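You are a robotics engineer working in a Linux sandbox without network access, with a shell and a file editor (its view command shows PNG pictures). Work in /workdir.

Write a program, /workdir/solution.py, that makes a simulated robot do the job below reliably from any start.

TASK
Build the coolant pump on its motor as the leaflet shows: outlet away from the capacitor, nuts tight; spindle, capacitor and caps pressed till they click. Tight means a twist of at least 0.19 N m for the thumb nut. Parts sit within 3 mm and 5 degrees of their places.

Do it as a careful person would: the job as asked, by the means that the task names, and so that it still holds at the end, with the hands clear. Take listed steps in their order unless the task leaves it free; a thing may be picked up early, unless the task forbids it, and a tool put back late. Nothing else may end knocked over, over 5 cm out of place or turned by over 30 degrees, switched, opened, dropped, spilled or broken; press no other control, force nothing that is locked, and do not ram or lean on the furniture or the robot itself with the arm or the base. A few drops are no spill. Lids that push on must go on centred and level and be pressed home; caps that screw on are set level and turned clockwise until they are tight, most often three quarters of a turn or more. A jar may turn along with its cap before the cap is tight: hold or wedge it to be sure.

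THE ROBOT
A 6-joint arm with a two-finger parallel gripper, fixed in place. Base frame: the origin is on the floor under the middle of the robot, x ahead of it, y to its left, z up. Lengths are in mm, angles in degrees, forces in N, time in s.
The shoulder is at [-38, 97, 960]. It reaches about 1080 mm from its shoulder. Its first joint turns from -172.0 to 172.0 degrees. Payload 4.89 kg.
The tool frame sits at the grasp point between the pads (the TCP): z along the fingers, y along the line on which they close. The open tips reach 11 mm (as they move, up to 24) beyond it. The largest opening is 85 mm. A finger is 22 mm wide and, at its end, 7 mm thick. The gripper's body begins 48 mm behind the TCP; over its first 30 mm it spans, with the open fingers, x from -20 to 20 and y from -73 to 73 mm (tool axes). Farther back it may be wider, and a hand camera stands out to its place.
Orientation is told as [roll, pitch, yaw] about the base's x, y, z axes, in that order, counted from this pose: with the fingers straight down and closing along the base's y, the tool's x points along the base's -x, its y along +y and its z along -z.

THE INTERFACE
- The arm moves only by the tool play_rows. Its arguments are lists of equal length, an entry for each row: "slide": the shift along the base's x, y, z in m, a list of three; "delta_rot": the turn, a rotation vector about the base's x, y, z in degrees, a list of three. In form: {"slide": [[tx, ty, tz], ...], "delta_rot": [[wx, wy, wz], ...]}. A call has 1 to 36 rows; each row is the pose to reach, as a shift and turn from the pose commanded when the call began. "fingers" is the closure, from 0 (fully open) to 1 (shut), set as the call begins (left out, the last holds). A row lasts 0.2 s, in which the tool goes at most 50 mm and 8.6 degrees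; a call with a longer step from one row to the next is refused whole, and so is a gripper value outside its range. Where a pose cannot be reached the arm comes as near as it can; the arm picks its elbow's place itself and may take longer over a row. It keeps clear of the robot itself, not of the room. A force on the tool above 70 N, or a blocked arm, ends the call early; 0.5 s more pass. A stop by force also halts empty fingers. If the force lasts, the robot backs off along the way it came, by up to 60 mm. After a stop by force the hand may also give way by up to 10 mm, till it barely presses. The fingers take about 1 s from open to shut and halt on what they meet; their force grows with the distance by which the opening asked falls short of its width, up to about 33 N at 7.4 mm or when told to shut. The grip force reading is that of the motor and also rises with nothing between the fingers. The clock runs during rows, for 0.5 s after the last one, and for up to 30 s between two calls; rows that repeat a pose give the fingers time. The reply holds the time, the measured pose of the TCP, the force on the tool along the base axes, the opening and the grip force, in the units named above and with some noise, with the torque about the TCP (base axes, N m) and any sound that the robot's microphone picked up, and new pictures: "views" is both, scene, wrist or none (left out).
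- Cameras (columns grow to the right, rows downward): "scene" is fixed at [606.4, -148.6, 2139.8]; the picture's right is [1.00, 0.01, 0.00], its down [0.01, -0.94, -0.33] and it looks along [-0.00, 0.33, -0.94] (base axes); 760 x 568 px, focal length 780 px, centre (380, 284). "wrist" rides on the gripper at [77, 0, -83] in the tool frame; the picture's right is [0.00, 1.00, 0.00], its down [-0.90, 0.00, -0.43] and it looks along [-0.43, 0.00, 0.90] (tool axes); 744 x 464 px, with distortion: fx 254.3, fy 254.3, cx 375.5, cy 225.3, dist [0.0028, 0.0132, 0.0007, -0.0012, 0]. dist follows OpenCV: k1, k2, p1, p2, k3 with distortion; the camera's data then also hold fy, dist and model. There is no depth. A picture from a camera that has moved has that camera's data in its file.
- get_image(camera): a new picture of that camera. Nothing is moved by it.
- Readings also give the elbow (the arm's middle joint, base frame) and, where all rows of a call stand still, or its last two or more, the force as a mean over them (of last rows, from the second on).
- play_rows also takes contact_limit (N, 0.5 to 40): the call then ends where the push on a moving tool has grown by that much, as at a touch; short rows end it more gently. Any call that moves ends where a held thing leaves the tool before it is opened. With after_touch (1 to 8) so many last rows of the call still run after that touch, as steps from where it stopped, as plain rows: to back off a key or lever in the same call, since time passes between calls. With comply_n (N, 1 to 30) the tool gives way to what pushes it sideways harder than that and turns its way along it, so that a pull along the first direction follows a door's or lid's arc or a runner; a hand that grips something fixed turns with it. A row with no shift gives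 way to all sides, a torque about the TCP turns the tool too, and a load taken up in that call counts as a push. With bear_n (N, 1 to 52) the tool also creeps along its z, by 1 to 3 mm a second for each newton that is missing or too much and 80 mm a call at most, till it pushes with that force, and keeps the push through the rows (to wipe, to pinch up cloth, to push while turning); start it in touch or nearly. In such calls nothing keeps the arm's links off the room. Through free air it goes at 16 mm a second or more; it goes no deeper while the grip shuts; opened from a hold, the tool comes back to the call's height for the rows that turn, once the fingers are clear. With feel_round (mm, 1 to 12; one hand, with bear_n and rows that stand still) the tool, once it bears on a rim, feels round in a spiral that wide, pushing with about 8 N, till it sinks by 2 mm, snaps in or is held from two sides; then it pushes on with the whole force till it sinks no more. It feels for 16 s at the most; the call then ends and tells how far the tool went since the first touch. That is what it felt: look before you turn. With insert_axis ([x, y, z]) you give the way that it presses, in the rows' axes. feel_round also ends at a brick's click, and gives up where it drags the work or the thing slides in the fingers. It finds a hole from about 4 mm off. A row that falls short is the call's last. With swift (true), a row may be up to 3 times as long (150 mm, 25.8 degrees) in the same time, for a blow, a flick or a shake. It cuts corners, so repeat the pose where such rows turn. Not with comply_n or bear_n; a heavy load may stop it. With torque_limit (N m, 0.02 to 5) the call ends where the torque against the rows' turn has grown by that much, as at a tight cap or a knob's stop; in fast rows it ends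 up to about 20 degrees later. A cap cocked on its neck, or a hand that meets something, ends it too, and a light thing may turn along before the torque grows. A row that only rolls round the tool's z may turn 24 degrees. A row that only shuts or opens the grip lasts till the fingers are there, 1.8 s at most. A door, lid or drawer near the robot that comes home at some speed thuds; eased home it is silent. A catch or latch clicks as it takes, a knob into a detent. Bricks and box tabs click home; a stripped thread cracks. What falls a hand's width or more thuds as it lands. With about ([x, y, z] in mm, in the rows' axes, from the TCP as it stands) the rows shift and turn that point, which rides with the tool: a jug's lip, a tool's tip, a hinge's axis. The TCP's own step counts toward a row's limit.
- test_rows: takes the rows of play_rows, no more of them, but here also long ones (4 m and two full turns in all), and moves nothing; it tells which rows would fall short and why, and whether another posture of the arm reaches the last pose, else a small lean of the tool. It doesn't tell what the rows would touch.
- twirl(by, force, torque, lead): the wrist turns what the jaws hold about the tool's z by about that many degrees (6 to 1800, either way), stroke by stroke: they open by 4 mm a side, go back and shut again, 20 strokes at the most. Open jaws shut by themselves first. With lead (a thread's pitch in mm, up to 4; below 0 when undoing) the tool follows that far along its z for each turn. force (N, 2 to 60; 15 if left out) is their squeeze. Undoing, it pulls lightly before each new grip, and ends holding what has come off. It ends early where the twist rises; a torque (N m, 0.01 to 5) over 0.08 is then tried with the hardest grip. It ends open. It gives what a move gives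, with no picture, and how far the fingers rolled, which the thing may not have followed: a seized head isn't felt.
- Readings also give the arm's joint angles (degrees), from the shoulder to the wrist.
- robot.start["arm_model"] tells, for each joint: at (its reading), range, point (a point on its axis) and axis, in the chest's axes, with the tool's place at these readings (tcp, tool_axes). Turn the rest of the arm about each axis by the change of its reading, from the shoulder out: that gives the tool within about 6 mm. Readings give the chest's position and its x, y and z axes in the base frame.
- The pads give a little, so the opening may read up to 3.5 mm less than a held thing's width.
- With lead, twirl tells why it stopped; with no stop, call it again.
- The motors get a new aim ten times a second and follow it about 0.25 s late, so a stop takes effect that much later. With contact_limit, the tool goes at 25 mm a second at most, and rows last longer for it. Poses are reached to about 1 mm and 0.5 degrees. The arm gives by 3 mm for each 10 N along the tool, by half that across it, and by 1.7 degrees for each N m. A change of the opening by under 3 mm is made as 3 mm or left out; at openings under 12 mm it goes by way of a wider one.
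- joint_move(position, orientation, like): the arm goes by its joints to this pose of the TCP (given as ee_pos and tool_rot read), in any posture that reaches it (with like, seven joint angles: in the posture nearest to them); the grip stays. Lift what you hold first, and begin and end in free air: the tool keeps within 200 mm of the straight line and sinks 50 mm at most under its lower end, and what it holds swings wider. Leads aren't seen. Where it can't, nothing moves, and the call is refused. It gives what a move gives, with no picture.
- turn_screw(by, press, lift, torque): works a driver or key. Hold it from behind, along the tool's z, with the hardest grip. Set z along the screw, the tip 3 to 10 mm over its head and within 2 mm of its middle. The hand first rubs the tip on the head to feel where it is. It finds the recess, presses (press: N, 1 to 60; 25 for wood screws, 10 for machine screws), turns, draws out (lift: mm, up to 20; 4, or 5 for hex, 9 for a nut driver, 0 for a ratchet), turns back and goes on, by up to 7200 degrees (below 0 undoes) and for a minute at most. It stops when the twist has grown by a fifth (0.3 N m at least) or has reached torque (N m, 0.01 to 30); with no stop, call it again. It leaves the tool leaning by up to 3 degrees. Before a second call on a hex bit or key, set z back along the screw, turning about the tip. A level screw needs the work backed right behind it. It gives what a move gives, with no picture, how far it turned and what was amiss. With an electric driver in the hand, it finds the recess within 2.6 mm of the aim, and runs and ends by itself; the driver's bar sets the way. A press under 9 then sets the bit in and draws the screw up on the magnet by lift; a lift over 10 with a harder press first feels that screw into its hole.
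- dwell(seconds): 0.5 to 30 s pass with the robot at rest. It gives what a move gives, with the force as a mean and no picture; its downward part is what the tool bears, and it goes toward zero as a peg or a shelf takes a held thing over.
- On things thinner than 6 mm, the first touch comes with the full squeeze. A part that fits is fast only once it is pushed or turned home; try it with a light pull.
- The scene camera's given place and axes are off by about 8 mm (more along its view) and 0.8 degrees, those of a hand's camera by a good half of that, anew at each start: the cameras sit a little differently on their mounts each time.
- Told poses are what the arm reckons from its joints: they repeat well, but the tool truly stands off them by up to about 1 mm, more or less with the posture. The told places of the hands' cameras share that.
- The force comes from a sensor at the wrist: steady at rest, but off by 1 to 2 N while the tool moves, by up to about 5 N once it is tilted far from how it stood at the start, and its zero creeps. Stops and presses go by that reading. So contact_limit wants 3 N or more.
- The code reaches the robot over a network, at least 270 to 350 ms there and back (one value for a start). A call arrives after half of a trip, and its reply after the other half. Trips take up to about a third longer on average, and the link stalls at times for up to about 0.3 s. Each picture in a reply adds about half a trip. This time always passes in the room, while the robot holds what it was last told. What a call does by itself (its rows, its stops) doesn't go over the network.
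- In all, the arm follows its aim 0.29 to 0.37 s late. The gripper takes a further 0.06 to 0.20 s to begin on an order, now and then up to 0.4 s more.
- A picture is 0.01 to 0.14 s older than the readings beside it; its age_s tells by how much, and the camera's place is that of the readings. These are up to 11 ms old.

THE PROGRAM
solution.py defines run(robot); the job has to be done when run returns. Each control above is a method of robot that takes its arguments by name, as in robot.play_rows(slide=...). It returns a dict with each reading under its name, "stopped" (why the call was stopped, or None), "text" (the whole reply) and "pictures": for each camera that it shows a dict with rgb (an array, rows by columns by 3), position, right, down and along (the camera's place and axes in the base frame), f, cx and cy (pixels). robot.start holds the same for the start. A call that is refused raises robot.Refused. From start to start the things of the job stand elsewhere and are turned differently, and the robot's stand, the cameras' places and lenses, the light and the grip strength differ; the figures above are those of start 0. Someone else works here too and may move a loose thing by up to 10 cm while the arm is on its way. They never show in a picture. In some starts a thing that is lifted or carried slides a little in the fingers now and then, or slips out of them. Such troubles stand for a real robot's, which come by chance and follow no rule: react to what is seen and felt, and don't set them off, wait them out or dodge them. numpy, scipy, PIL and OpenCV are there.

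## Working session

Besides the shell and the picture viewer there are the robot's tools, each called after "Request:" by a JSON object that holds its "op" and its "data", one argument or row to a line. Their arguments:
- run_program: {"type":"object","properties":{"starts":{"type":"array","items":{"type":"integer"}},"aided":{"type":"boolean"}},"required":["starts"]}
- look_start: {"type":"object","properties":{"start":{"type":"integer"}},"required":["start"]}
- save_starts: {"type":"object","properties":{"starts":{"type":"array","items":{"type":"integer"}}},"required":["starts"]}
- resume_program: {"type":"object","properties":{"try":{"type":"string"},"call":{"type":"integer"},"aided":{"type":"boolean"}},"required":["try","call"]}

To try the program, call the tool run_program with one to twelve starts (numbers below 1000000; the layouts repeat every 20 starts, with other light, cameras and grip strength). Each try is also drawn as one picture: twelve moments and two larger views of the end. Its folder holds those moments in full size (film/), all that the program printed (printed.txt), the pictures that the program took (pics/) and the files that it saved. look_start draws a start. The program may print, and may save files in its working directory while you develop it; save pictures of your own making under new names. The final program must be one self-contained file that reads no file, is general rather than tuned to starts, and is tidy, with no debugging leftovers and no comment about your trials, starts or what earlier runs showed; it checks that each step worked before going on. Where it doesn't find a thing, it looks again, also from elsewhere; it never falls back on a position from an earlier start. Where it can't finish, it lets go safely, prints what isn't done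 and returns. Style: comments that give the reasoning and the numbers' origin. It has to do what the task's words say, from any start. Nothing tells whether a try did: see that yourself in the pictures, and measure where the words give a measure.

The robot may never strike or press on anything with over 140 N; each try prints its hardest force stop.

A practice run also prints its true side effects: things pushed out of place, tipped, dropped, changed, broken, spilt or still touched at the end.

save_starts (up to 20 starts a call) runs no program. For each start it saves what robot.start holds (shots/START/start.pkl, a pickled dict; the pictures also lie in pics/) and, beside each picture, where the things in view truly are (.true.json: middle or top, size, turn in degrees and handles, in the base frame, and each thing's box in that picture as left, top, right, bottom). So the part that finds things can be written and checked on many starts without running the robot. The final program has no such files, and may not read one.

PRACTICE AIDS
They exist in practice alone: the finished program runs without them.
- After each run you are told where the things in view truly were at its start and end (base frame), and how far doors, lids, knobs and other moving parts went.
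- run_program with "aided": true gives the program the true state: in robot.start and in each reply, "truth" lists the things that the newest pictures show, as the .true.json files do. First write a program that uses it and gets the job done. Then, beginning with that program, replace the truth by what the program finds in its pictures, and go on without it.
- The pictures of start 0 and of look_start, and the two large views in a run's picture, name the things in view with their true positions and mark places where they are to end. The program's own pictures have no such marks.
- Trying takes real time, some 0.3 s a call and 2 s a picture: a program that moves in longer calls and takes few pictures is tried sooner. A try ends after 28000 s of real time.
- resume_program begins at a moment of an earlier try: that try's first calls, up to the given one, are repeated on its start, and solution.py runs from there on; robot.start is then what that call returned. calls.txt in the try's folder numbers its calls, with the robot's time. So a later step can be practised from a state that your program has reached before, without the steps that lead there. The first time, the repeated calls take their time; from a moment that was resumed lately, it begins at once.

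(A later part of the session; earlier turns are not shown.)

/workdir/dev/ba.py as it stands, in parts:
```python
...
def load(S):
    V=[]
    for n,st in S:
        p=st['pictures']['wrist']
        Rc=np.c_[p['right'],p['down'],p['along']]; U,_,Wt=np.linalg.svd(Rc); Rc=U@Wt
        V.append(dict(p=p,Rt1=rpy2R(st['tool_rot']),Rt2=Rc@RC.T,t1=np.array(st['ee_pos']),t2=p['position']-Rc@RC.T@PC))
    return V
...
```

Request:
{"op": "save_starts", "data": {
  "starts": [20,21,22,23,24,25,26,27,28,29,30,31,32,33,34,35,36,37,38,39]
}}

```text
shots/20: start.pkl, pics/000_scene.true.json, pics/000_wrist.true.json
shots/21: start.pkl, pics/000_scene.true.json, pics/000_wrist.true.json
shots/22: start.pkl, pics/000_scene.true.json, pics/000_wrist.true.json
shots/23: start.pkl, pics/000_scene.true.json, pics/000_wrist.true.json
shots/24: start.pkl, pics/000_scene.true.json, pics/000_wrist.true.json
shots/25: start.pkl, pics/000_scene.true.json, pics/000_wrist.true.json
shots/26: start.pkl, pics/000_scene.true.json, pics/000_wrist.true.json
shots/27: start.pkl, pics/000_scene.true.json, pics/000_wrist.true.json
shots/28: start.pkl, pics/000_scene.true.json, pics/000_wrist.true.json
shots/29: start.pkl, pics/000_scene.true.json, pics/000_wrist.true.json
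shots/30: start.pkl, pics/000_scene.true.json, pics/000_wrist.true.json
shots/31: start.pkl, pics/000_scene.true.json, pics/000_wrist.true.json
shots/32: start.pkl, pics/000_scene.true.json, pics/000_wrist.true.json
shots/33: start.pkl, pics/000_scene.true.json, pics/000_wrist.true.json
shots/34: start.pkl, pics/000_scene.true.json, pics/000_wrist.true.json
shots/35: start.pkl, pics/000_scene.true.json, pics/000_wrist.true.json
shots/36: start.pkl, pics/000_scene.true.json, pics/000_wrist.true.json
shots/37: start.pkl, pics/000_scene.true.json, pics/000_wrist.true.json
shots/38: start.pkl, pics/000_scene.true.json, pics/000_wrist.true.json
shots/39: start.pkl, pics/000_scene.true.json, pics/000_wrist.true.json
```

```bash
cd /workdir
cat > t0.py <<'E'
import pickle,numpy as np,cv2
ims=[]
for s in range(20,40):
    st=pickle.load(open(f'shots/{s}/start.pkl','rb'))['pictures']
    ims.append(np.vstack([cv2.resize(st['scene']['rgb'][:,:,::-1],(220,150),interpolation=cv2.INTER_AREA),cv2.resize(st['wrist']['rgb'][:,:,::-1],(220,137),interpolation=cv2.INTER_AREA)]))
    cv2.putText(ims[-1],str(s),(3,15),0,.5,(0,0,255),1)
ims.append(ims[0]*0)
cv2.imwrite('v/a.png',np.vstack([np.hstack(ims[i:i+7]) for i in range(0,21,7)]))
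E
python3 t0.py
```

```text
(no output)
```

View /workdir/v/a.png

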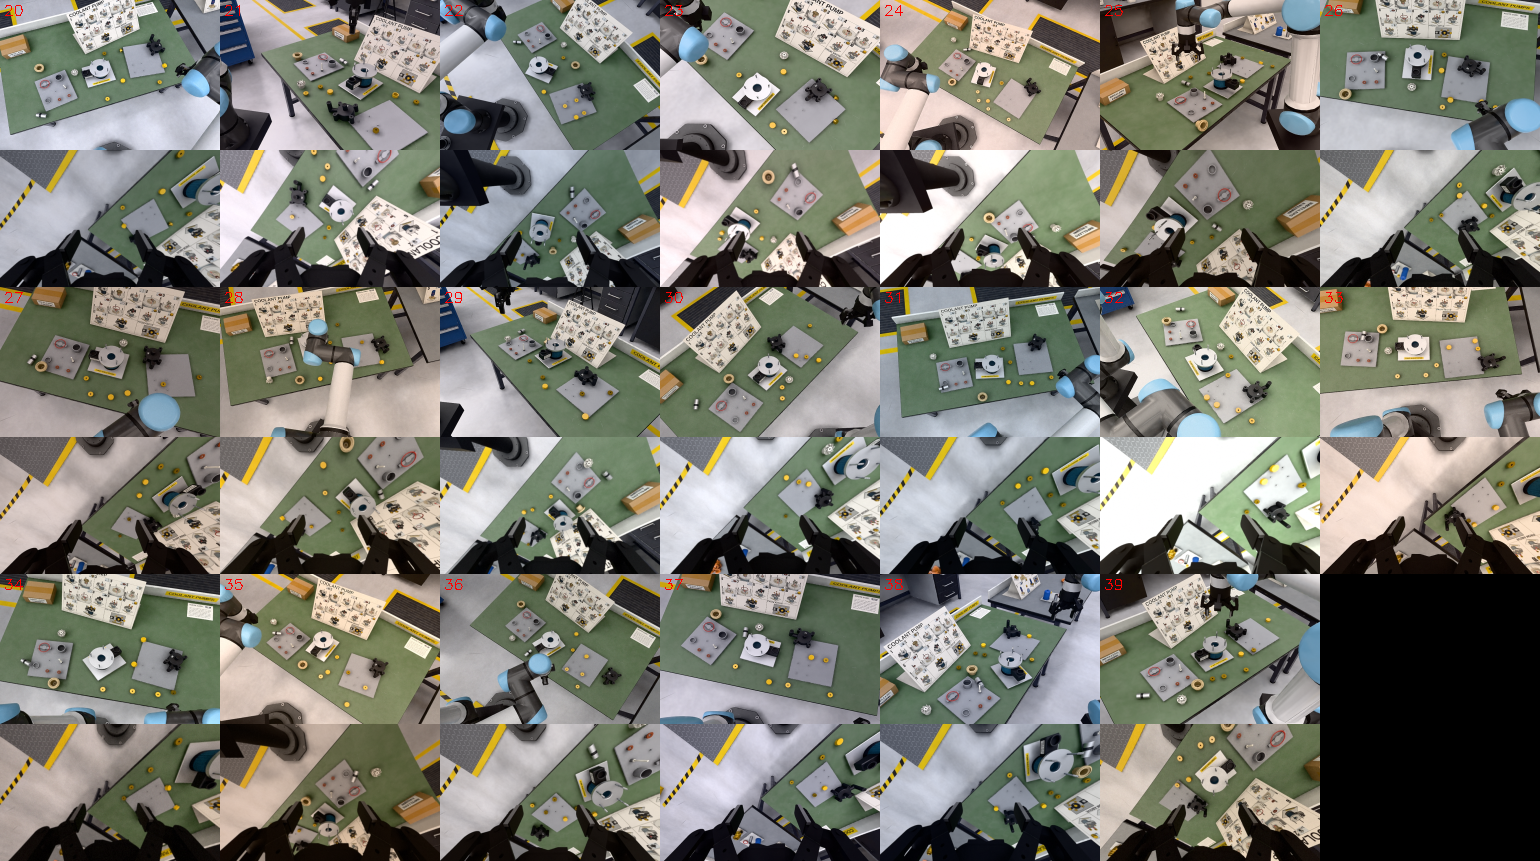

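```bash
cd /workdir; ls; wc -l src/*.py dev/*.py; cat build.py
```

```text
__pycache__
all_truth.txt
build.py
core.py
dev
pics
runs
shots
solution.py
src
start0
t0.py
v
    9 src/a_head.py
  177 src/b_geom.py
  111 src/c_shapes.py
  200 src/d_vision.py
   74 src/f_arm.py
   48 dev/ba.py
   48 dev/tools.py
  667 total
import glob,sys
s=''.join(open(f).read() for f in sorted(glob.glob('/workdir/src/*.py')))
open('/workdir/core.py','w').write(s)
if len(sys.argv)>1:
    extra='' if sys.argv[1]=='final' else open(sys.argv[1]).read()
    open('/workdir/solution.py','w').write((s+extra).rstrip()+'\n')
```

```bash
cd /workdir; cat src/a_head.py src/b_geom.py src/c_shapes.py
```

```text
import functools
import itertools

import cv2
import numpy as np
from scipy import ndimage
from scipy.spatial.transform import Rotation


# ---------------------------------------------------------------------------
# Poses (4 x 4 matrices, mm) and solids
# ---------------------------------------------------------------------------

X, Y, Z = np.eye(3)


def unit(v):
    v = np.asarray(v, float)
    return v / np.maximum(np.linalg.norm(v, axis=-1, keepdims=True), 1e-12)


def norm(v):
    return float(np.linalg.norm(v))


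def pose(rotation, place):
    T = np.eye(4)
    T[:3, :3], T[:3, 3] = rotation, place
    return T


def shift(x=0.0, y=0.0, z=0.0):
    return pose(np.eye(3), (x, y, z))


def turn(vector):
    """Turn about the origin by a rotation vector in degrees."""
    return pose(cv2.Rodrigues(np.radians(np.array(vector, float)))[0], 0)


def inverse(T):
    return pose(T[:3, :3].T, -T[:3, :3].T @ T[:3, 3])


def apply(T, points):
    return np.asarray(points, float) @ T[:3, :3].T + T[:3, 3]


def turn_between(A, B):
    """Rotation vector (degrees, outer frame) that turns pose A into pose B."""
    return Rotation.from_matrix(B[:3, :3] @ A[:3, :3].T).as_rotvec(degrees=True)


def angle(a, b):
    return float(np.degrees(np.arccos(np.clip(unit(a) @ unit(b), -1, 1))))


def heading(v):
    return float(np.degrees(np.arctan2(v[1], v[0])))


def level(degrees):
    """The level unit vector of that heading."""
    return np.array([np.cos(np.radians(degrees)), np.sin(np.radians(degrees)), 0.0])


def wrap(degrees):
    return (degrees + 180.0) % 360.0 - 180.0


def lean(T):
    """Angle between a part's axis and the vertical."""
    return angle(T[:3, 2], Z)


def along(axis, place):
    """A pose at that place whose z is the given axis."""
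    z = unit(axis)
    x = unit(np.cross(Y if abs(z[1]) < 0.9 else X, z))
    return pose(np.c_[x, np.cross(z, x), z], place)


def moved(T, vector):
    return shift(*vector) @ T


def blend(A, B, k):
    """The pose at fraction k of the straight way from A to B."""
    return pose(turn(k * turn_between(A, B))[:3, :3] @ A[:3, :3], A[:3, 3] + k * (B[:3, 3] - A[:3, 3]))


class Ring:
    """A cylinder along z, hollow if it has a bore. drawn says which of its edges show in a picture:
    T and B the outer rim at top and bottom, t and b the bore's, S the sides."""

    def __init__(self, radius, z0, z1, bore=0.0, at=(0.0, 0.0), drawn="TBSt"):
        self.radius, self.z0, self.z1, self.bore, self.drawn = radius, z0, z1, bore, drawn
        self.at = np.array(at, float)

    def distance(self, P):
        r = np.hypot(P[:, 0] - self.at[0], P[:, 1] - self.at[1])
        dr = np.maximum(r - self.radius, self.bore - r) if self.bore else r - self.radius
        dz = np.maximum(self.z0 - P[:, 2], P[:, 2] - self.z1)
        return np.hypot(np.maximum(dr, 0), np.maximum(dz, 0)) + np.minimum(np.maximum(dr, dz), 0)

    def hides(self, P, eye, skin=0.15):
        """Which lines from the points to the eye pass through it? The skin spares its own edges."""
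        d, o = eye - P, P[:, :2] - self.at
        dz = np.where(np.abs(d[:, 2]) < 1e-9, 1e-9, d[:, 2])
        ta, tb = (self.z0 + skin - P[:, 2]) / dz, (self.z1 - skin - P[:, 2]) / dz
        t0, t1 = np.maximum(np.minimum(ta, tb), 0), np.minimum(np.maximum(ta, tb), 1)
        a, b, c = (d[:, :2] ** 2).sum(1) + 1e-9, (o * d[:, :2]).sum(1), (o ** 2).sum(1)
        nearest, first, last = (a * t * t + 2 * b * t + c for t in (np.clip(-b / a, t0, t1), t0, t1))
        inside = np.maximum(first, last) < (self.bore + skin) ** 2
        return (t0 < t1) & (nearest < (self.radius - skin) ** 2) & ~inside

    def circle(self, radius, z, count):
        a = (np.arange(count) + 0.5) * 2 * np.pi / count
        c, s = np.cos(a), np.sin(a)
        return np.c_[self.at[0] + radius * c, self.at[1] + radius * s, np.full(count, z)], np.c_[-s, c, 0 * a]

    def edges(self, eye, pitch):
        """Points on its edges as seen from the eye, with their tangents."""
        rims = {"T": (self.radius, self.z1), "B": (self.radius, self.z0),
                "t": (self.bore, self.z1), "b": (self.bore, self.z0)}
        out = [self.circle(r, z, max(12, int(2 * np.pi * r / pitch)))
               for key, (r, z) in rims.items() if key in self.drawn and r]
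        e = eye[:2] - self.at
        if "S" in self.drawn and norm(e) > self.radius * 1.2:
            count = max(1, int((self.z1 - self.z0) / pitch))
            z = self.z0 + (np.arange(count) + 0.5) / count * (self.z1 - self.z0)
            for side in (-1, 1):
                a = np.arctan2(e[1], e[0]) + side * np.arccos(self.radius / norm(e))
                xy = self.at + self.radius * np.array([np.cos(a), np.sin(a)])
                out.append((np.c_[np.tile(xy, (count, 1)), z], np.tile(Z, (count, 1))))
        return out

    def corners(self):
        return np.vstack([self.circle(self.radius, z, 20)[0] for z in (self.z0, self.z1)])


class Box:
    """A box along the axes. If drawn, the four edges of its top show in a picture."""

    def __init__(self, low, high, drawn=False):
        self.low, self.high, self.drawn = np.minimum(low, high) * 1.0, np.maximum(low, high) * 1.0, drawn

    def distance(self, P):
        d = np.maximum(self.low - P, P - self.high)
        return np.linalg.norm(np.maximum(d, 0), axis=1) + np.minimum(d.max(1), 0)

    def hides(self, P, eye, skin=0.15):
        d = eye - P
        d = np.where(np.abs(d) < 1e-9, 1e-9, d)
        ta, tb = (self.low + skin - P) / d, (self.high - skin - P) / d
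        return np.maximum(np.minimum(ta, tb).max(1), 0) < np.minimum(np.maximum(ta, tb).min(1), 1)

    def edges(self, eye, pitch):
        top = self.corners()[[1, 3, 7, 5]]
        out = []
        for a, b in zip(top, np.roll(top, 1, 0)) if self.drawn else ():
            count = max(1, int(norm(b - a) / pitch / 2))
            out.append((a + np.outer((np.arange(count) + 0.5) / count, b - a), np.tile(unit(b - a), (count, 1))))
        return out

    def corners(self):
        return np.array(list(itertools.product(*zip(self.low, self.high))))

    def skin(self, pitch):
        """Points all over its faces."""
        axes = [np.linspace(a, b, int(np.ceil((b - a) / pitch)) + 1) for a, b in zip(self.low, self.high)]
        P = np.stack(np.meshgrid(*axes), -1).reshape(-1, 3)
        return P[self.distance(P) > -1e-6]


def distance_to(solids, T, P):
    """Distance of each point from the solids, which stand at pose T."""
    local = apply(inverse(T), P)
    return np.min([s.distance(local) for s in solids], 0)


def hidden_by(solids, T, P, eye):
    local, eye = apply(inverse(T), P), apply(inverse(T), eye)
    return np.any([s.hides(local, eye) for s in solids], 0)


# ---------------------------------------------------------------------------
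# The shapes of things, measured from close pictures (mm; origin at the middle of the foot, z up)
# ---------------------------------------------------------------------------

BENCH = 740.0        # nominal height of the bench; the motor's pictures refine it
BOARD = 10.0         # thickness of the two parts boards
FLANGE = 104.0       # the motor's flange, over the bench
STUD_TOP = 153.0
STUDS = [(35.36 * a, 35.36 * b) for a, b in ((1, 1), (-1, -1), (1, -1), (-1, 1))]   # crosswise, on a 100 mm circle
SOCKET_X = -86.0     # the capacitor's socket, from the motor's axis; the outlet is to point the other way
SOCKET_TOP = 93.0
OUTLET_X = 70.0      # the casing's outlet, from its axis
LUG_TOP = 40.0
PORT_TOP = 74.0


class Shape:
    """A kind of thing. For a part, grip is the width by which it is taken, tips the height on it to which
    the fingertips go when they take it from above, and waist the height at which it is taken lying."""

    def __init__(self, name, solids, colour=None, grip=0.0, tips=0.0, waist=0.0, is_round=True):
        self.name, self.solids, self.colour = name, solids, colour
        self.grip, self.tips, self.waist, self.is_round = grip, tips, waist, is_round
        self.hull = np.vstack([s.corners() for s in solids])
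        self.height = self.hull[:, 2].max()
        self.middle = np.array([0, 0, self.height / 2])
        self.radius = np.linalg.norm(self.hull - self.middle, axis=1).max()
        self.pitch = float(np.clip(self.radius / 14, 1.0, 6.0))      # spacing of the points along its edges


CAN = Shape("magnet can", [Ring(17.7, 0, 30, 16, drawn="BS"), Ring(16, 0, 2, drawn=""), Ring(29, 30, 36, 15.9),
                           Ring(25.2, 36, 39.8, 22.1, drawn="Tt"), Ring(9.2, 2, 7.5, 4.8, drawn="Tt")],
            "tan", grip=58, tips=29.0, waist=33)
SPINDLE = Shape("spindle", [Ring(3, 0, 6, drawn=""), Ring(5.5, 6, 9, drawn="T"), Ring(3, 9, 56.5, drawn="TS")],
                "white", grip=6, tips=42.0, waist=46)
WASHER = Shape("thrust washer", [Ring(9, 0, 3, 3.8)], "red", grip=18, tips=-0.5, waist=1.5)
IMPELLER = Shape("impeller", [Ring(14.5, 0, 27, 3, drawn="BSb"), Ring(21.1, 27, 29, 3, drawn="B"),
                              Ring(8.6, 29, 36.3, 3, drawn="Tt")], "white", grip=42, tips=26.5, waist=29)
SEAL = Shape("seal", [Ring(29, 1.2, 2.3, 25.4, drawn="Tt")], "red", grip=58, tips=-3.0, waist=1.75)
CASING = Shape("casing", [Ring(37, 0, 38), Ring(10.3, 38, 73, drawn="TS"), Box((0, -8, 12), (OUTLET_X, 8, 28)),
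                          Ring(10.3, 12.5, 73, at=(OUTLET_X, 0))] + [Ring(9.4, 0, LUG_TOP, 3.35, at) for at in STUDS],
               "black", grip=20.6, tips=46.0, waist=58, is_round=False)
NUT = Shape("thumb nut", [Ring(12.5, 5.3, 15, 2.85), Ring(6.7, 0, 5.3, 2.85, drawn="BSb")],
            "yellow", grip=25, tips=6.0, waist=10)
CAP = Shape("port cap", [Ring(14, 0, 13.5, 11, drawn="BSb"), Ring(14, 13.5, 15.7, drawn="TS")],
            "yellow", grip=28, tips=3.0, waist=8)
# The black band lies nearer to the capacitor's top, as the leaflet draws it.
CAPACITOR = Shape("capacitor", [Ring(12.4, 0.5, 29, drawn="BS"), Ring(12.4, 29, 40.4, drawn="TBS"),
                                Ring(12.4, 40.4, 57.3, drawn="TS")], "black", grip=25, tips=36.0, waist=36)

MOTOR = Shape("motor", [Ring(60, 94, FLANGE, 20.2, drawn="TBt"), Ring(41, 8, 93.5, 18.8, drawn="t"),
                        Box((-105, -74.7, 0), (75, 74.7, 8), True), Box((-110, -22, 40), (-40, 22, 76.2), True),
                        Ring(17.5, 76.2, SOCKET_TOP, 13.9, (SOCKET_X, 0), "Tt")]
              + [Ring(2.8, FLANGE, STUD_TOP, at=at, drawn="S") for at in STUDS], is_round=False)

# The board with the small parts: two cups, the seal's bridge, a pin and three posts.
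WASHER_POSTS, SPINDLE_POST, SEAL_BRIDGE = [(60, -75), (0, -75)], (60, -15), (-45, 60)
KIT_BOARD = Shape("parts board", [Box((-100, -110, 0), (100, 110, BOARD), True), Ring(22, BOARD, 42, 18.5, (50, 60)),
                                  Ring(16.5, BOARD, 20, 13.3, (-65, -50)), Ring(2.5, BOARD, 20, at=(-5, -10), drawn=""),
                                  Box((-82, 52, BOARD), (-8, 68, 20), True), Ring(11.5, 20, 24, at=SEAL_BRIDGE, drawn="T")]
                  + [Ring(6.5, BOARD, 19.5, at=at, drawn="") for at in WASHER_POSTS + [SPINDLE_POST]], is_round=False)
BARE_BOARD = Shape("second board", [Box((-110, -120, 0), (110, 120, BOARD), True)]
                   + [Ring(3, BOARD, 17, at=at, drawn="") for at in ((-75, -85), (-20, -85), (-75, -30), (-20, -30))],
                   is_round=False)
# The leaflet is an A3 sheet that leans back by 28 degrees; steps of 30 mm stand for the slope.
LEAFLET = Shape("leaflet", [Box((-212, z * np.tan(np.radians(28)), z), (212, 175, z + 30)) for z in range(0, 270, 30)],
                is_round=False)


def fingertip(width):
    """How far the tips reach beyond the TCP: the fingers swing on 57.5 mm links, from 11 mm when open to 24."""
    return 11.0 + np.sqrt(57.5 ** 2 - (width / 2 - 5.5) ** 2) - 44.0


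def fingers(width):
    """Pad, back and knuckle of both fingers, in the tool frame."""
    tip, w = fingertip(width), width / 2
    return [box for s in (-1, 1) for box in (Box((-11, s * w, tip - 38), (11, s * (w + 7.5), tip)),
                                             Box((-8, s * w, tip - 38), (8, s * (w + 14), tip - 7)),
                                             Box((-19, s * w, tip - 64), (19, s * (w + 34), tip - 37)))]


@functools.lru_cache(maxsize=None)
def hand_points(width):
    """Points over the hand, and the room to leave round each: none at the pads, more on the rougher outline."""
    side = 64 + width / 8
    body = [Box((-20, -side, -110), (20, side, -48)),
            Box((62, -16, -135), (99, 16, -76)),          # the camera with its bracket
            Box((-57, -19, -125), (-30, 19, -88))]        # the box across from it
    boxes = zip(fingers(width) + body, (3.5, 6, 7) * 2 + (8,) * 3, (0, 1, 3) * 2 + (4,) * 3)
    points = [(box.skin(pitch), room) for box, pitch, room in boxes]
    return np.vstack([p for p, _ in points]), np.concatenate([np.full(len(p), room) for p, room in points])


class Thing:
    """A shape at a pose. doubt (mm) is how far off that pose may be, and is kept clear round it."""

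    def __init__(self, shape, T, doubt=0.0):
        self.shape, self.pose, self.doubt = shape, T, doubt

    @property
    def middle(self):
        return apply(self.pose, self.shape.middle)

    def distance(self, P):
        return distance_to(self.shape.solids, self.pose, P) - self.doubt

    def hides(self, P, eye):
        return hidden_by(self.shape.solids, self.pose, P, eye)
```

```bash
cd /workdir; cat src/d_vision.py src/f_arm.py dev/tools.py; cat solution.py
```

```text
# ---------------------------------------------------------------------------
# Pictures and the fitting of shapes to them
# ---------------------------------------------------------------------------

# The wrist camera's nominal pose in the tool frame (x right, y down, z along its view).
NOMINAL_MOUNT = shift(77, 0, -83) @ turn(-25.5 * Y) @ turn(90 * Z)


class Lens:
    """The wrist camera. Its mount is some 5 mm off the told one, so all views share one that is refined."""

    def __init__(self, picture):
        self.matrix = np.array([[picture["f"], 0, picture["cx"] - 0.5],
                                [0, picture.get("fy", picture["f"]), picture["cy"] - 0.5], [0, 0, 1]])
        self.distortion = np.array(picture.get("dist", np.zeros(5)), float)
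        self.mount = NOMINAL_MOUNT.copy()

    def pixels(self, P):
        """Pixels of points that are given in the camera's frame."""
        depth = np.maximum(P[..., 2], 1e-3)
        x, y = np.clip(P[..., 0] / depth, -3, 3), np.clip(P[..., 1] / depth, -3, 3)
        k1, k2, p1, p2, k3 = self.distortion
        r2 = x * x + y * y
        k = 1 + r2 * (k1 + r2 * (k2 + r2 * k3))
        u = x * k + 2 * p1 * x * y + p2 * (r2 + 2 * x * x)
        v = y * k + p1 * (r2 + 2 * y * y) + 2 * p2 * x * y
        return np.stack([u, v], -1) * np.diag(self.matrix)[:2] + self.matrix[:2, 2]


def sample(image, pixels):
    """The image's values at an (n, m, 2) array of pixels."""
    pixels = np.asarray(pixels, np.float32)
    return cv2.remap(image, pixels[..., 0], pixels[..., 1], cv2.INTER_LINEAR, borderMode=cv2.BORDER_REPLICATE)


class View:
    """One wrist picture, with the pose of the tool that took it."""

    def __init__(self, reply, lens):
        picture = reply["pictures"]["wrist"]
        self.lens, self.fingers = lens, fingers(float(reply["gripper_width"]))
        # The picture's axes are told more finely than tool_rot is.
        axes = Rotation.from_matrix(np.c_[picture["right"], picture["down"], picture["along"]]).as_matrix()
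        self.tool = pose(axes @ NOMINAL_MOUNT[:3, :3].T, reply["ee_pos"])
        self.image = cv2.GaussianBlur(picture["rgb"].astype(np.float32), (0, 0), 0.7)

    @property
    def camera(self):
        return self.tool @ self.lens.mount

    @property
    def eye(self):
        return self.camera[:3, 3]

    def project(self, P):
        return self.lens.pixels(apply(inverse(self.camera), P))

    def rays(self, pixels):
        xy = cv2.undistortPoints(np.reshape(pixels, (-1, 1, 2)).astype(float), self.lens.matrix, self.lens.distortion)
        return unit(np.c_[xy[:, 0], np.ones(len(xy))] @ self.camera[:3, :3].T)

    def on_plane(self, pixels, z):
        rays = self.rays(pixels)
        return self.eye + rays * ((z - self.eye[2]) / np.minimum(rays[:, 2], -1e-3))[:, None]

    def shows(self, P, margin=4):
        """Which points lie in the picture and not behind the fingers?"""
        uv = self.project(P)
        inside = np.all((uv > margin) & (uv < np.array(self.image.shape[1::-1]) - 1 - margin), axis=1)
        return inside & ~hidden_by(self.fingers, self.tool, P, self.eye)

    def edge_maps(self):
        """For eight directions, how near each pixel is to a plain edge across that direction (0 to 255)."""
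        gx, gy = (cv2.Sobel(self.image, -1, *order, scale=1 / 8) for order in ((1, 0), (0, 1)))
        xx, xy, yy = (gx * gx).sum(2), (gx * gy).sum(2), (gy * gy).sum(2)
        square = xx + yy + 1e-6
        contrast = square / (self.image.mean(2) + 25) ** 2
        strength = contrast / (contrast + 0.12 ** 2)
        maps = []
        for a in np.arange(8) * np.pi / 8:
            c, s = float(np.cos(a)), float(np.sin(a))
            across = xx * c * c + 2 * xy * c * s + yy * s * s
            before, after = (cv2.warpAffine(across, np.array([[1, 0, k * c], [0, 1, k * s]]), across.shape[::-1])
                             for k in (-1, 1))
            ridge = strength * (across / square) ** 4 * (across >= np.maximum(before, after))
            maps.append(cv2.GaussianBlur(cv2.dilate(ridge, np.ones((3, 3))), (0, 0), 0.9))
        return np.clip(np.array(maps) * 280, 0, 255).astype(np.uint8)


def visible_edges(solids, T, view, pitch, others=()):
    """Points on the edges of the solids that the view shows (their own frame), and the normals in the picture."""
    eye = apply(inverse(T), view.eye)
    pieces = [piece for s in solids for piece in s.edges(eye, pitch)]
    P, tangent = np.vstack([p for p, _ in pieces]), np.vstack([t for _, t in pieces])
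    world = apply(T, P)
    keep = view.shows(world) & ~hidden_by(solids, T, world, view.eye)
    for other in others:
        keep &= ~other.hides(world, view.eye)
    P, tangent = P[keep], tangent[keep]
    way = unit(view.project(apply(T, P + 0.1 * tangent)) - view.project(apply(T, P)))
    return P, way[:, ::-1] * (1, -1)


def find_edges(view, pixels, normals, reach):
    """Along each normal, the offset of the likeliest edge within reach (pixels) and its strength (0 to 1)."""
    steps = np.arange(-np.ceil(reach * 2) - 2, np.ceil(reach * 2) + 3) * 0.5
    line = pixels[:, None] + steps[None, :, None] * normals[:, None]
    aside = (normals[:, ::-1] * (1, -1))[:, None]
    colour = sum(sample(view.image, line + k * aside) for k in (-1, 0, 1)) / 3
    slope = np.linalg.norm(colour[:, 2:] - colour[:, :-2], axis=2)
    # Contrast counts against brightness, so that edges on black parts count too; it saturates at a plain edge.
    contrast = slope[:, 1:-1] / (colour[:, 2:-2].mean(2) + 25)
    peak = (slope[:, 1:-1] >= slope[:, :-2]) & (slope[:, 1:-1] > slope[:, 2:])
    strength = peak * contrast ** 2 / (contrast ** 2 + 0.12 ** 2)
    best = np.argmax(strength * np.exp(-0.5 * (steps[2:-2] / (0.7 * reach)) ** 2), axis=1)
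    rows = np.arange(len(best))
    before, at, after = (slope[rows, best + k] for k in (0, 1, 2))
    fine = np.clip(0.5 * (before - after) / np.minimum(before - 2 * at + after, -1e-6), -0.5, 0.5)
    return steps[best + 2] + 0.5 * fine, strength[rows, best]


def match(shape, T, views, others=()):
    """How well the shape's edges lie on edges of the pictures: the share that does, and the evidence (mm of edge
    found, less 0.4 of all that should show), which also tells a richer true pose from a plainer false one."""
    found = []
    for view in views:
        P, normals = visible_edges(shape.solids, T, view, shape.pitch, others)
        if len(P):
            offset, strength = find_edges(view, view.project(apply(T, P)), normals, 1.5)
            found.append(strength * np.exp(-0.5 * (offset / 0.8) ** 2))
    if sum(map(len, found)) < 8:
        return 0.0, -np.inf
    found = np.concatenate(found)
    return float(found.mean()), float((found - 0.4).sum() * shape.pitch)


def refine(shape, T, views, spread, reaches=(4, 3, 2, 1.5, 1.5), frame=np.eye(3), others=(), calibrate=False):
    """Draw the shape's edges onto those of the pictures. spread tells how far the pose may be off: three shifts (mm)
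    and three turns (degrees) along the axes of frame. With calibrate, the camera's mount is fitted as well."""
    spread = np.r_[np.maximum(spread, 1e-3), (5, 5, 5, 1, 1, 1) if calibrate else ()]
    total = np.zeros(len(spread))
    for reach in reaches:
        middle = apply(T, shape.middle)
        rows, offsets, strengths = [np.zeros((0, len(spread)))], [[]], [[]]
        for view in views:
            P, normals = visible_edges(shape.solids, T, view, shape.pitch, others)
            if not len(P):
                continue
            world = apply(T, P)
            pixels = view.project(world)
            offset, strength = find_edges(view, pixels, normals, reach)
            # Pixels along the normal for each mm that a point moves.
            gain = np.stack([((view.project(world + 0.01 * a) - pixels) * normals).sum(1) * 100 for a in (X, Y, Z)], 1)
            row = [gain @ frame, np.radians(np.cross(world - middle, gain)) @ frame]
            if calibrate:
                axes = view.camera[:3, :3]
                row += [-gain @ axes, -np.radians(np.cross(world - view.eye, gain)) @ axes]
            rows.append(np.hstack(row))
            offsets.append(offset)
            strengths.append(strength)
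        J, offset, strength = np.vstack(rows), np.concatenate(offsets), np.concatenate(strengths)
        step = np.zeros(len(spread))
        for _ in range(3):
            weight = strength / (1 + ((offset - J @ step) / (0.35 * reach)) ** 2)
            step = np.linalg.solve(J.T @ (J * weight[:, None]) + np.diag(spread ** -2),
                                   J.T @ (weight * offset) - total * spread ** -2)
        total += step
        T = shift(*(middle + frame @ step[:3])) @ turn(frame @ step[3:6]) @ shift(*-middle) @ T
        if calibrate:
            views[0].lens.mount = views[0].lens.mount @ shift(*step[6:9]) @ turn(step[9:])
    return T


def search(shape, poses, shifts, views, others=()):
    """For each pose, the shift at which its edges fit best. Gives (evidence, pose) pairs, the best first."""
    results = []
    for T in poses:
        middle, score = apply(T, shape.middle), np.zeros(len(shifts))
        for view in views:
            P, normals = visible_edges(shape.solids, T, view, 2 * shape.pitch, others)
            maps = view.edge_maps
            # Small shifts move the whole outline alike.
            slid = (view.project(middle + shifts) - view.project(middle))[:, None] + view.project(apply(T, P))
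            u, v = (np.clip(np.rint(slid[..., k]).astype(int), 0, maps.shape[2 - k] - 1) for k in (0, 1))
            bins = np.rint(np.arctan2(normals[:, 1], normals[:, 0]) / np.pi * 8).astype(int) % 8
            score += maps[bins, v, u].sum(1) / 255 - 0.3 * len(P)
        results.append((score.max(), moved(T, shifts[score.argmax()])))
    return sorted(results, key=lambda r: -r[0])


def grid(*ranges):
    """All combinations of the given x, y and z values."""
    return np.array(list(itertools.product(*ranges)), float)


def span(half, step):
    return np.arange(-np.ceil(half / step), np.ceil(half / step) + 1) * step


# ---------------------------------------------------------------------------
# The arm
# ---------------------------------------------------------------------------

DOWN = np.diag([-1.0, 1.0, -1.0, 1.0])      # the tool's axes at roll, pitch and yaw 0
OPEN = 85.0


class Trouble(Exception):
    """A step did not work; it may be tried again."""


def pointing_down(yaw, place=(0, 0, 0)):
    return shift(*place) @ turn(yaw * Z) @ DOWN


def lean_and_yaw(T):
    """Splits the tool's orientation into a lean (a level rotation vector) after a yaw."""
    swing = unit(np.cross(-Z, T[:3, 2])) * angle(-Z, T[:3, 2])
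    return swing, heading(-(turn(-swing) @ T)[:3, 0])


class Kinematics:
    """The arm's joints, to tell beforehand what it reaches and where its links will be."""

    def __init__(self, start):
        model = start["arm_model"]
        chest = pose(np.array(start["chest axes"]).T, start["chest position"])
        self.real = [i for i, axis in enumerate(model["axis"]) if norm(axis) > 0.5]
        self.points = apply(chest, model["point"])[self.real]
        self.axes = unit(np.array(model["axis"])[self.real] @ chest[:3, :3].T)
        self.zero = np.array(model["at"], float)[self.real]
        self.tool = chest @ pose(np.array(model["tool_axes"]).T, model["tcp"])
        # The model is good to 6 mm, which a nearly straight elbow turns into 14 degrees.
        self.limits = np.array(model["range"], float)[self.real] + (4, -4)
        self.limits[2, 0] = 15.0

    def forward(self, q):
        T, points, axes = np.eye(4), [], []
        for point, axis, change in zip(self.points, self.axes, q - self.zero):
            points.append(T[:3, :3] @ point + T[:3, 3])
            axes.append(T[:3, :3] @ axis)
            step = turn(axis * change)
            step[:3, 3] = point - step[:3, :3] @ point
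            T = T @ step
        return T @ self.tool, np.array(points), np.array(axes)

    def solve(self, T, q=None):
        """Joint angles for the pose, near q or else in the arm's working posture; None if out of reach."""
        free = q is None
        if free:
            first = self.zero[0] + wrap(heading(T[:3, 3] - self.points[0]) - heading(self.tool[:3, 3] - self.points[0]))
            q = np.array([first, 30.0, 80.0, 110.0, 90.0, wrap(first - lean_and_yaw(T)[1])])
        for _ in range(25):
            now, points, axes = self.forward(q)
            error = np.r_[T[:3, 3] - now[:3, 3], 300 * cv2.Rodrigues(T[:3, :3] @ now[:3, :3].T)[0].ravel()]
            if norm(error) < 0.3:
                q = np.r_[q[:5], wrap(q[5]) if free else q[5]]
                return q if np.all((q >= self.limits[:, 0]) & (q <= self.limits[:, 1])) else None
            J = np.c_[np.cross(axes, now[:3, 3] - points), 300 * axes].T
            step = np.degrees(np.linalg.solve(J.T @ J + 25 * np.eye(6), J.T @ error))
            q = q + step * min(1.0, 25 / np.abs(step).max())
        return None

    def links(self, q):
        """Centres and radii of balls that hold the forearm, the three wrist joints and the gripper's base."""
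        T, points, _ = self.forward(q)
        base, wrist = apply(T, [(0, 0, -112), (0, 0, -242)])
        chain = [(base, wrist, 42, 1.2), (wrist, points[4], 50, 1.25), (points[4], points[3], 50, 1.2),
                 (points[3], points[2], 52, 0.8)]
        balls = [(a + k * (b - a), radius) for a, b, radius, beyond in chain for k in np.linspace(0, beyond, 8)]
        return np.array([c for c, _ in balls]), np.array([r for _, r in balls], float)


import sys,pickle; sys.path.insert(0,'/workdir')
from core import *
def crop(v,c,rad,size=380,models=(),gamma=1,label='',rgb=None):
    d=np.array(c)-v.eye; z=unit(d); x=v.camera[:3,0]; x=-unit(x-z*(z@x)); y=np.cross(z,x)
    k=rad/norm(d)/(size/2); g=(np.arange(size)-size/2)*k
    r=z+g[None,:,None]*x+g[:,None,None]*y
    uv=v.project(v.eye+r*100).astype('f4')
    im=cv2.remap(v.image if rgb is None else rgb,uv[...,0],uv[...,1],cv2.INTER_CUBIC)[:,:,::-1]
    im=(255*(np.clip(im,0,255)/255.)**gamma).astype('u1').copy()
    for solids,T in models:
        P,_=visible_edges(solids,T,v,1.5); W=apply(T,P)-v.eye
        for a,b in zip(W@x/(W@z)/k+size/2,W@y/(W@z)/k+size/2): cv2.circle(im,(int(round(a*8)),int(round(b*8))),8,(255,0,255),-1,cv2.LINE_AA,3)
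    cv2.putText(im,str(label),(3,14),0,.45,(0,0,255),1); return im
def sheet(ims,name='/workdir/v/a.png',cols=4):
    ims=list(ims)
    while len(ims)%cols: ims.append(ims[0]*0)
    cv2.imwrite(name,np.vstack([np.hstack(ims[i:i+cols]) for i in range(0,len(ims),cols)]))
def fitdims(make,dims,T,views,free,posefree=(0,1,2,5),reaches=(6,4,3,2,1.5,1.5,1.5),lens=None,pitch=1.5,verbose=True):
    """offline: fit dims + pose (+mount)"""
    dims=dict(dims)
    for reach in reaches:
        n=len(free)+len(posefree)+(6 if lens else 0); H=np.eye(n)*.05; g=np.zeros(n); tot=[]
        for v in views:
            def pts(dm):
                eye=apply(inverse(T),v.eye); base=make(dims); cur=make(dm); out=[]
                for s0,s1 in zip(base,cur):
                    for a,b in zip(s0.edges(eye,pitch),s1.edges(eye,pitch)): out.append(b if len(a[0])==len(b[0]) else a)
                return np.vstack([p for p,_ in out]),np.vstack([t for _,t in out])
            P,Tn=pts(dims); W=apply(T,P); keep=v.shows(W)&~hidden_by(make(dims),T,W,v.eye)
            if keep.sum()<5: continue
            uv=v.project(W[keep]); nr=unit(v.project(apply(T,P+.1*Tn)[keep])-uv)[:,::-1]*(1,-1)
            off,st=find_edges(v,uv,nr,reach); J=[];e=1e-3
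            for k in free:
                J.append(((v.project(apply(T,pts({**dims,k:dims[k]+e})[0][keep]))-uv)*nr).sum(1)/e)
            def D(k):
                x=np.zeros(6);x[k]=e; return shift(*x[:3])@turn(x[3:])
            for k in posefree: J.append(((v.project(apply(T@D(k),P[keep]))-uv)*nr).sum(1)/e)
            if lens:
                for k in range(6): J.append(((lens.pixels(apply(inverse(v.camera@D(k)),W[keep]))-uv)*nr).sum(1)/e)
            J=np.array(J).T; w=st/(1+(off/(reach*.4))**2); H+=J.T@(J*w[:,None]); g+=J.T@(w*off); tot.append((np.average(np.abs(off),weights=w+1e-9).round(2),(st*np.exp(-off**2/2)).mean().round(2)))
        x=np.linalg.solve(H,g)
        for k,d in zip(free,x): dims[k]+=d
        y=np.zeros(6); y[list(posefree)]=x[len(free):len(free)+len(posefree)]; T=T@shift(*y[:3])@turn(y[3:])
        if lens: lens.mount=lens.mount@shift(*x[-6:-3])@turn(x[-3:])
    if verbose: print({k:round(float(dims[k]),2) for k in free},T[:3,3].round(2),round(heading(T[:3,0]),2),round(lean(T),2),[(float(a),float(b)) for a,b in tot])
    return dims,T
def mount(x): return shift(*x[:3])@pose(turn(x[3:])[:3,:3]@NOMINAL_MOUNT[:3,:3],NOMINAL_MOUNT[:3,3])
def unmount(M): return np.r_[M[:3,3]-NOMINAL_MOUNT[:3,3],turn_between(NOMINAL_MOUNT,M)].round(2)
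import sys; sys.path.insert(0,'/workdir')
from core import *
import pickle
def meas(r): return shift(*r['ee_pos'])@pose(Rotation.from_euler('xyz',r['tool_rot'],degrees=True).as_matrix(),0)@DOWN
def run(robot):
    last=robot.start; shots=[('start',last)]; kin=Kinematics(last)
    def go(T,name=None,**kw):
        nonlocal last
        A=meas(last); w=turn_between(A,T); d=T[:3,3]-A[:3,3]
        n=int(max(1,np.ceil(norm(d)/40),np.ceil(norm(w)/8))); f=np.r_[np.arange(1,n+1)/n,1,1]
        last=robot.play_rows(slide=[(d*k/1000).tolist() for k in f],delta_rot=[(w*k).tolist() for k in f],**(dict(views='wrist') if name else {}))
        q=kin.solve(T)
        if last['stopped'] or q is None or np.abs(q-np.array(last['joint angles'])[kin.real]).max()>2: print(last['text'],q)
        if name: shots.append((name,last))
    p=last['pictures']['scene']; im=cv2.GaussianBlur(p['rgb'].astype('f4'),(0,0),2)+1
    g=(im[...,1]/im[...,0]>1.12)&(im[...,1]/im[...,2]>1.12); v,u=np.nonzero(g[::4,::4]); 
    rays=p['along']+np.outer((u*4-p['cx'])/p['f'],p['right'])+np.outer((v*4-p['cy'])/p['f'],p['down'])
    P=p['position']+rays*((740-p['position'][2])/rays[:,2])[:,None]-kin.points[0]; P=P[np.hypot(P[:,0],P[:,1])<950]
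    h=np.degrees(np.arctan2(P[:,1],P[:,0])); lo,hi=np.percentile(h,[3,97]); print(lo,hi)
    A=meas(last); go(moved(A,[0,0,max(0,1045-A[2,3])]))
    for rad,hs in ((480,np.linspace(lo+5,hi-5,4)),(720,np.linspace(hi,lo,5))):
        for a in hs: go(pointing_down(a,np.r_[kin.points[0][:2],1045]+rad*level(a)),'survey')
    pickle.dump(shots,open('shots.pkl','wb'))
```

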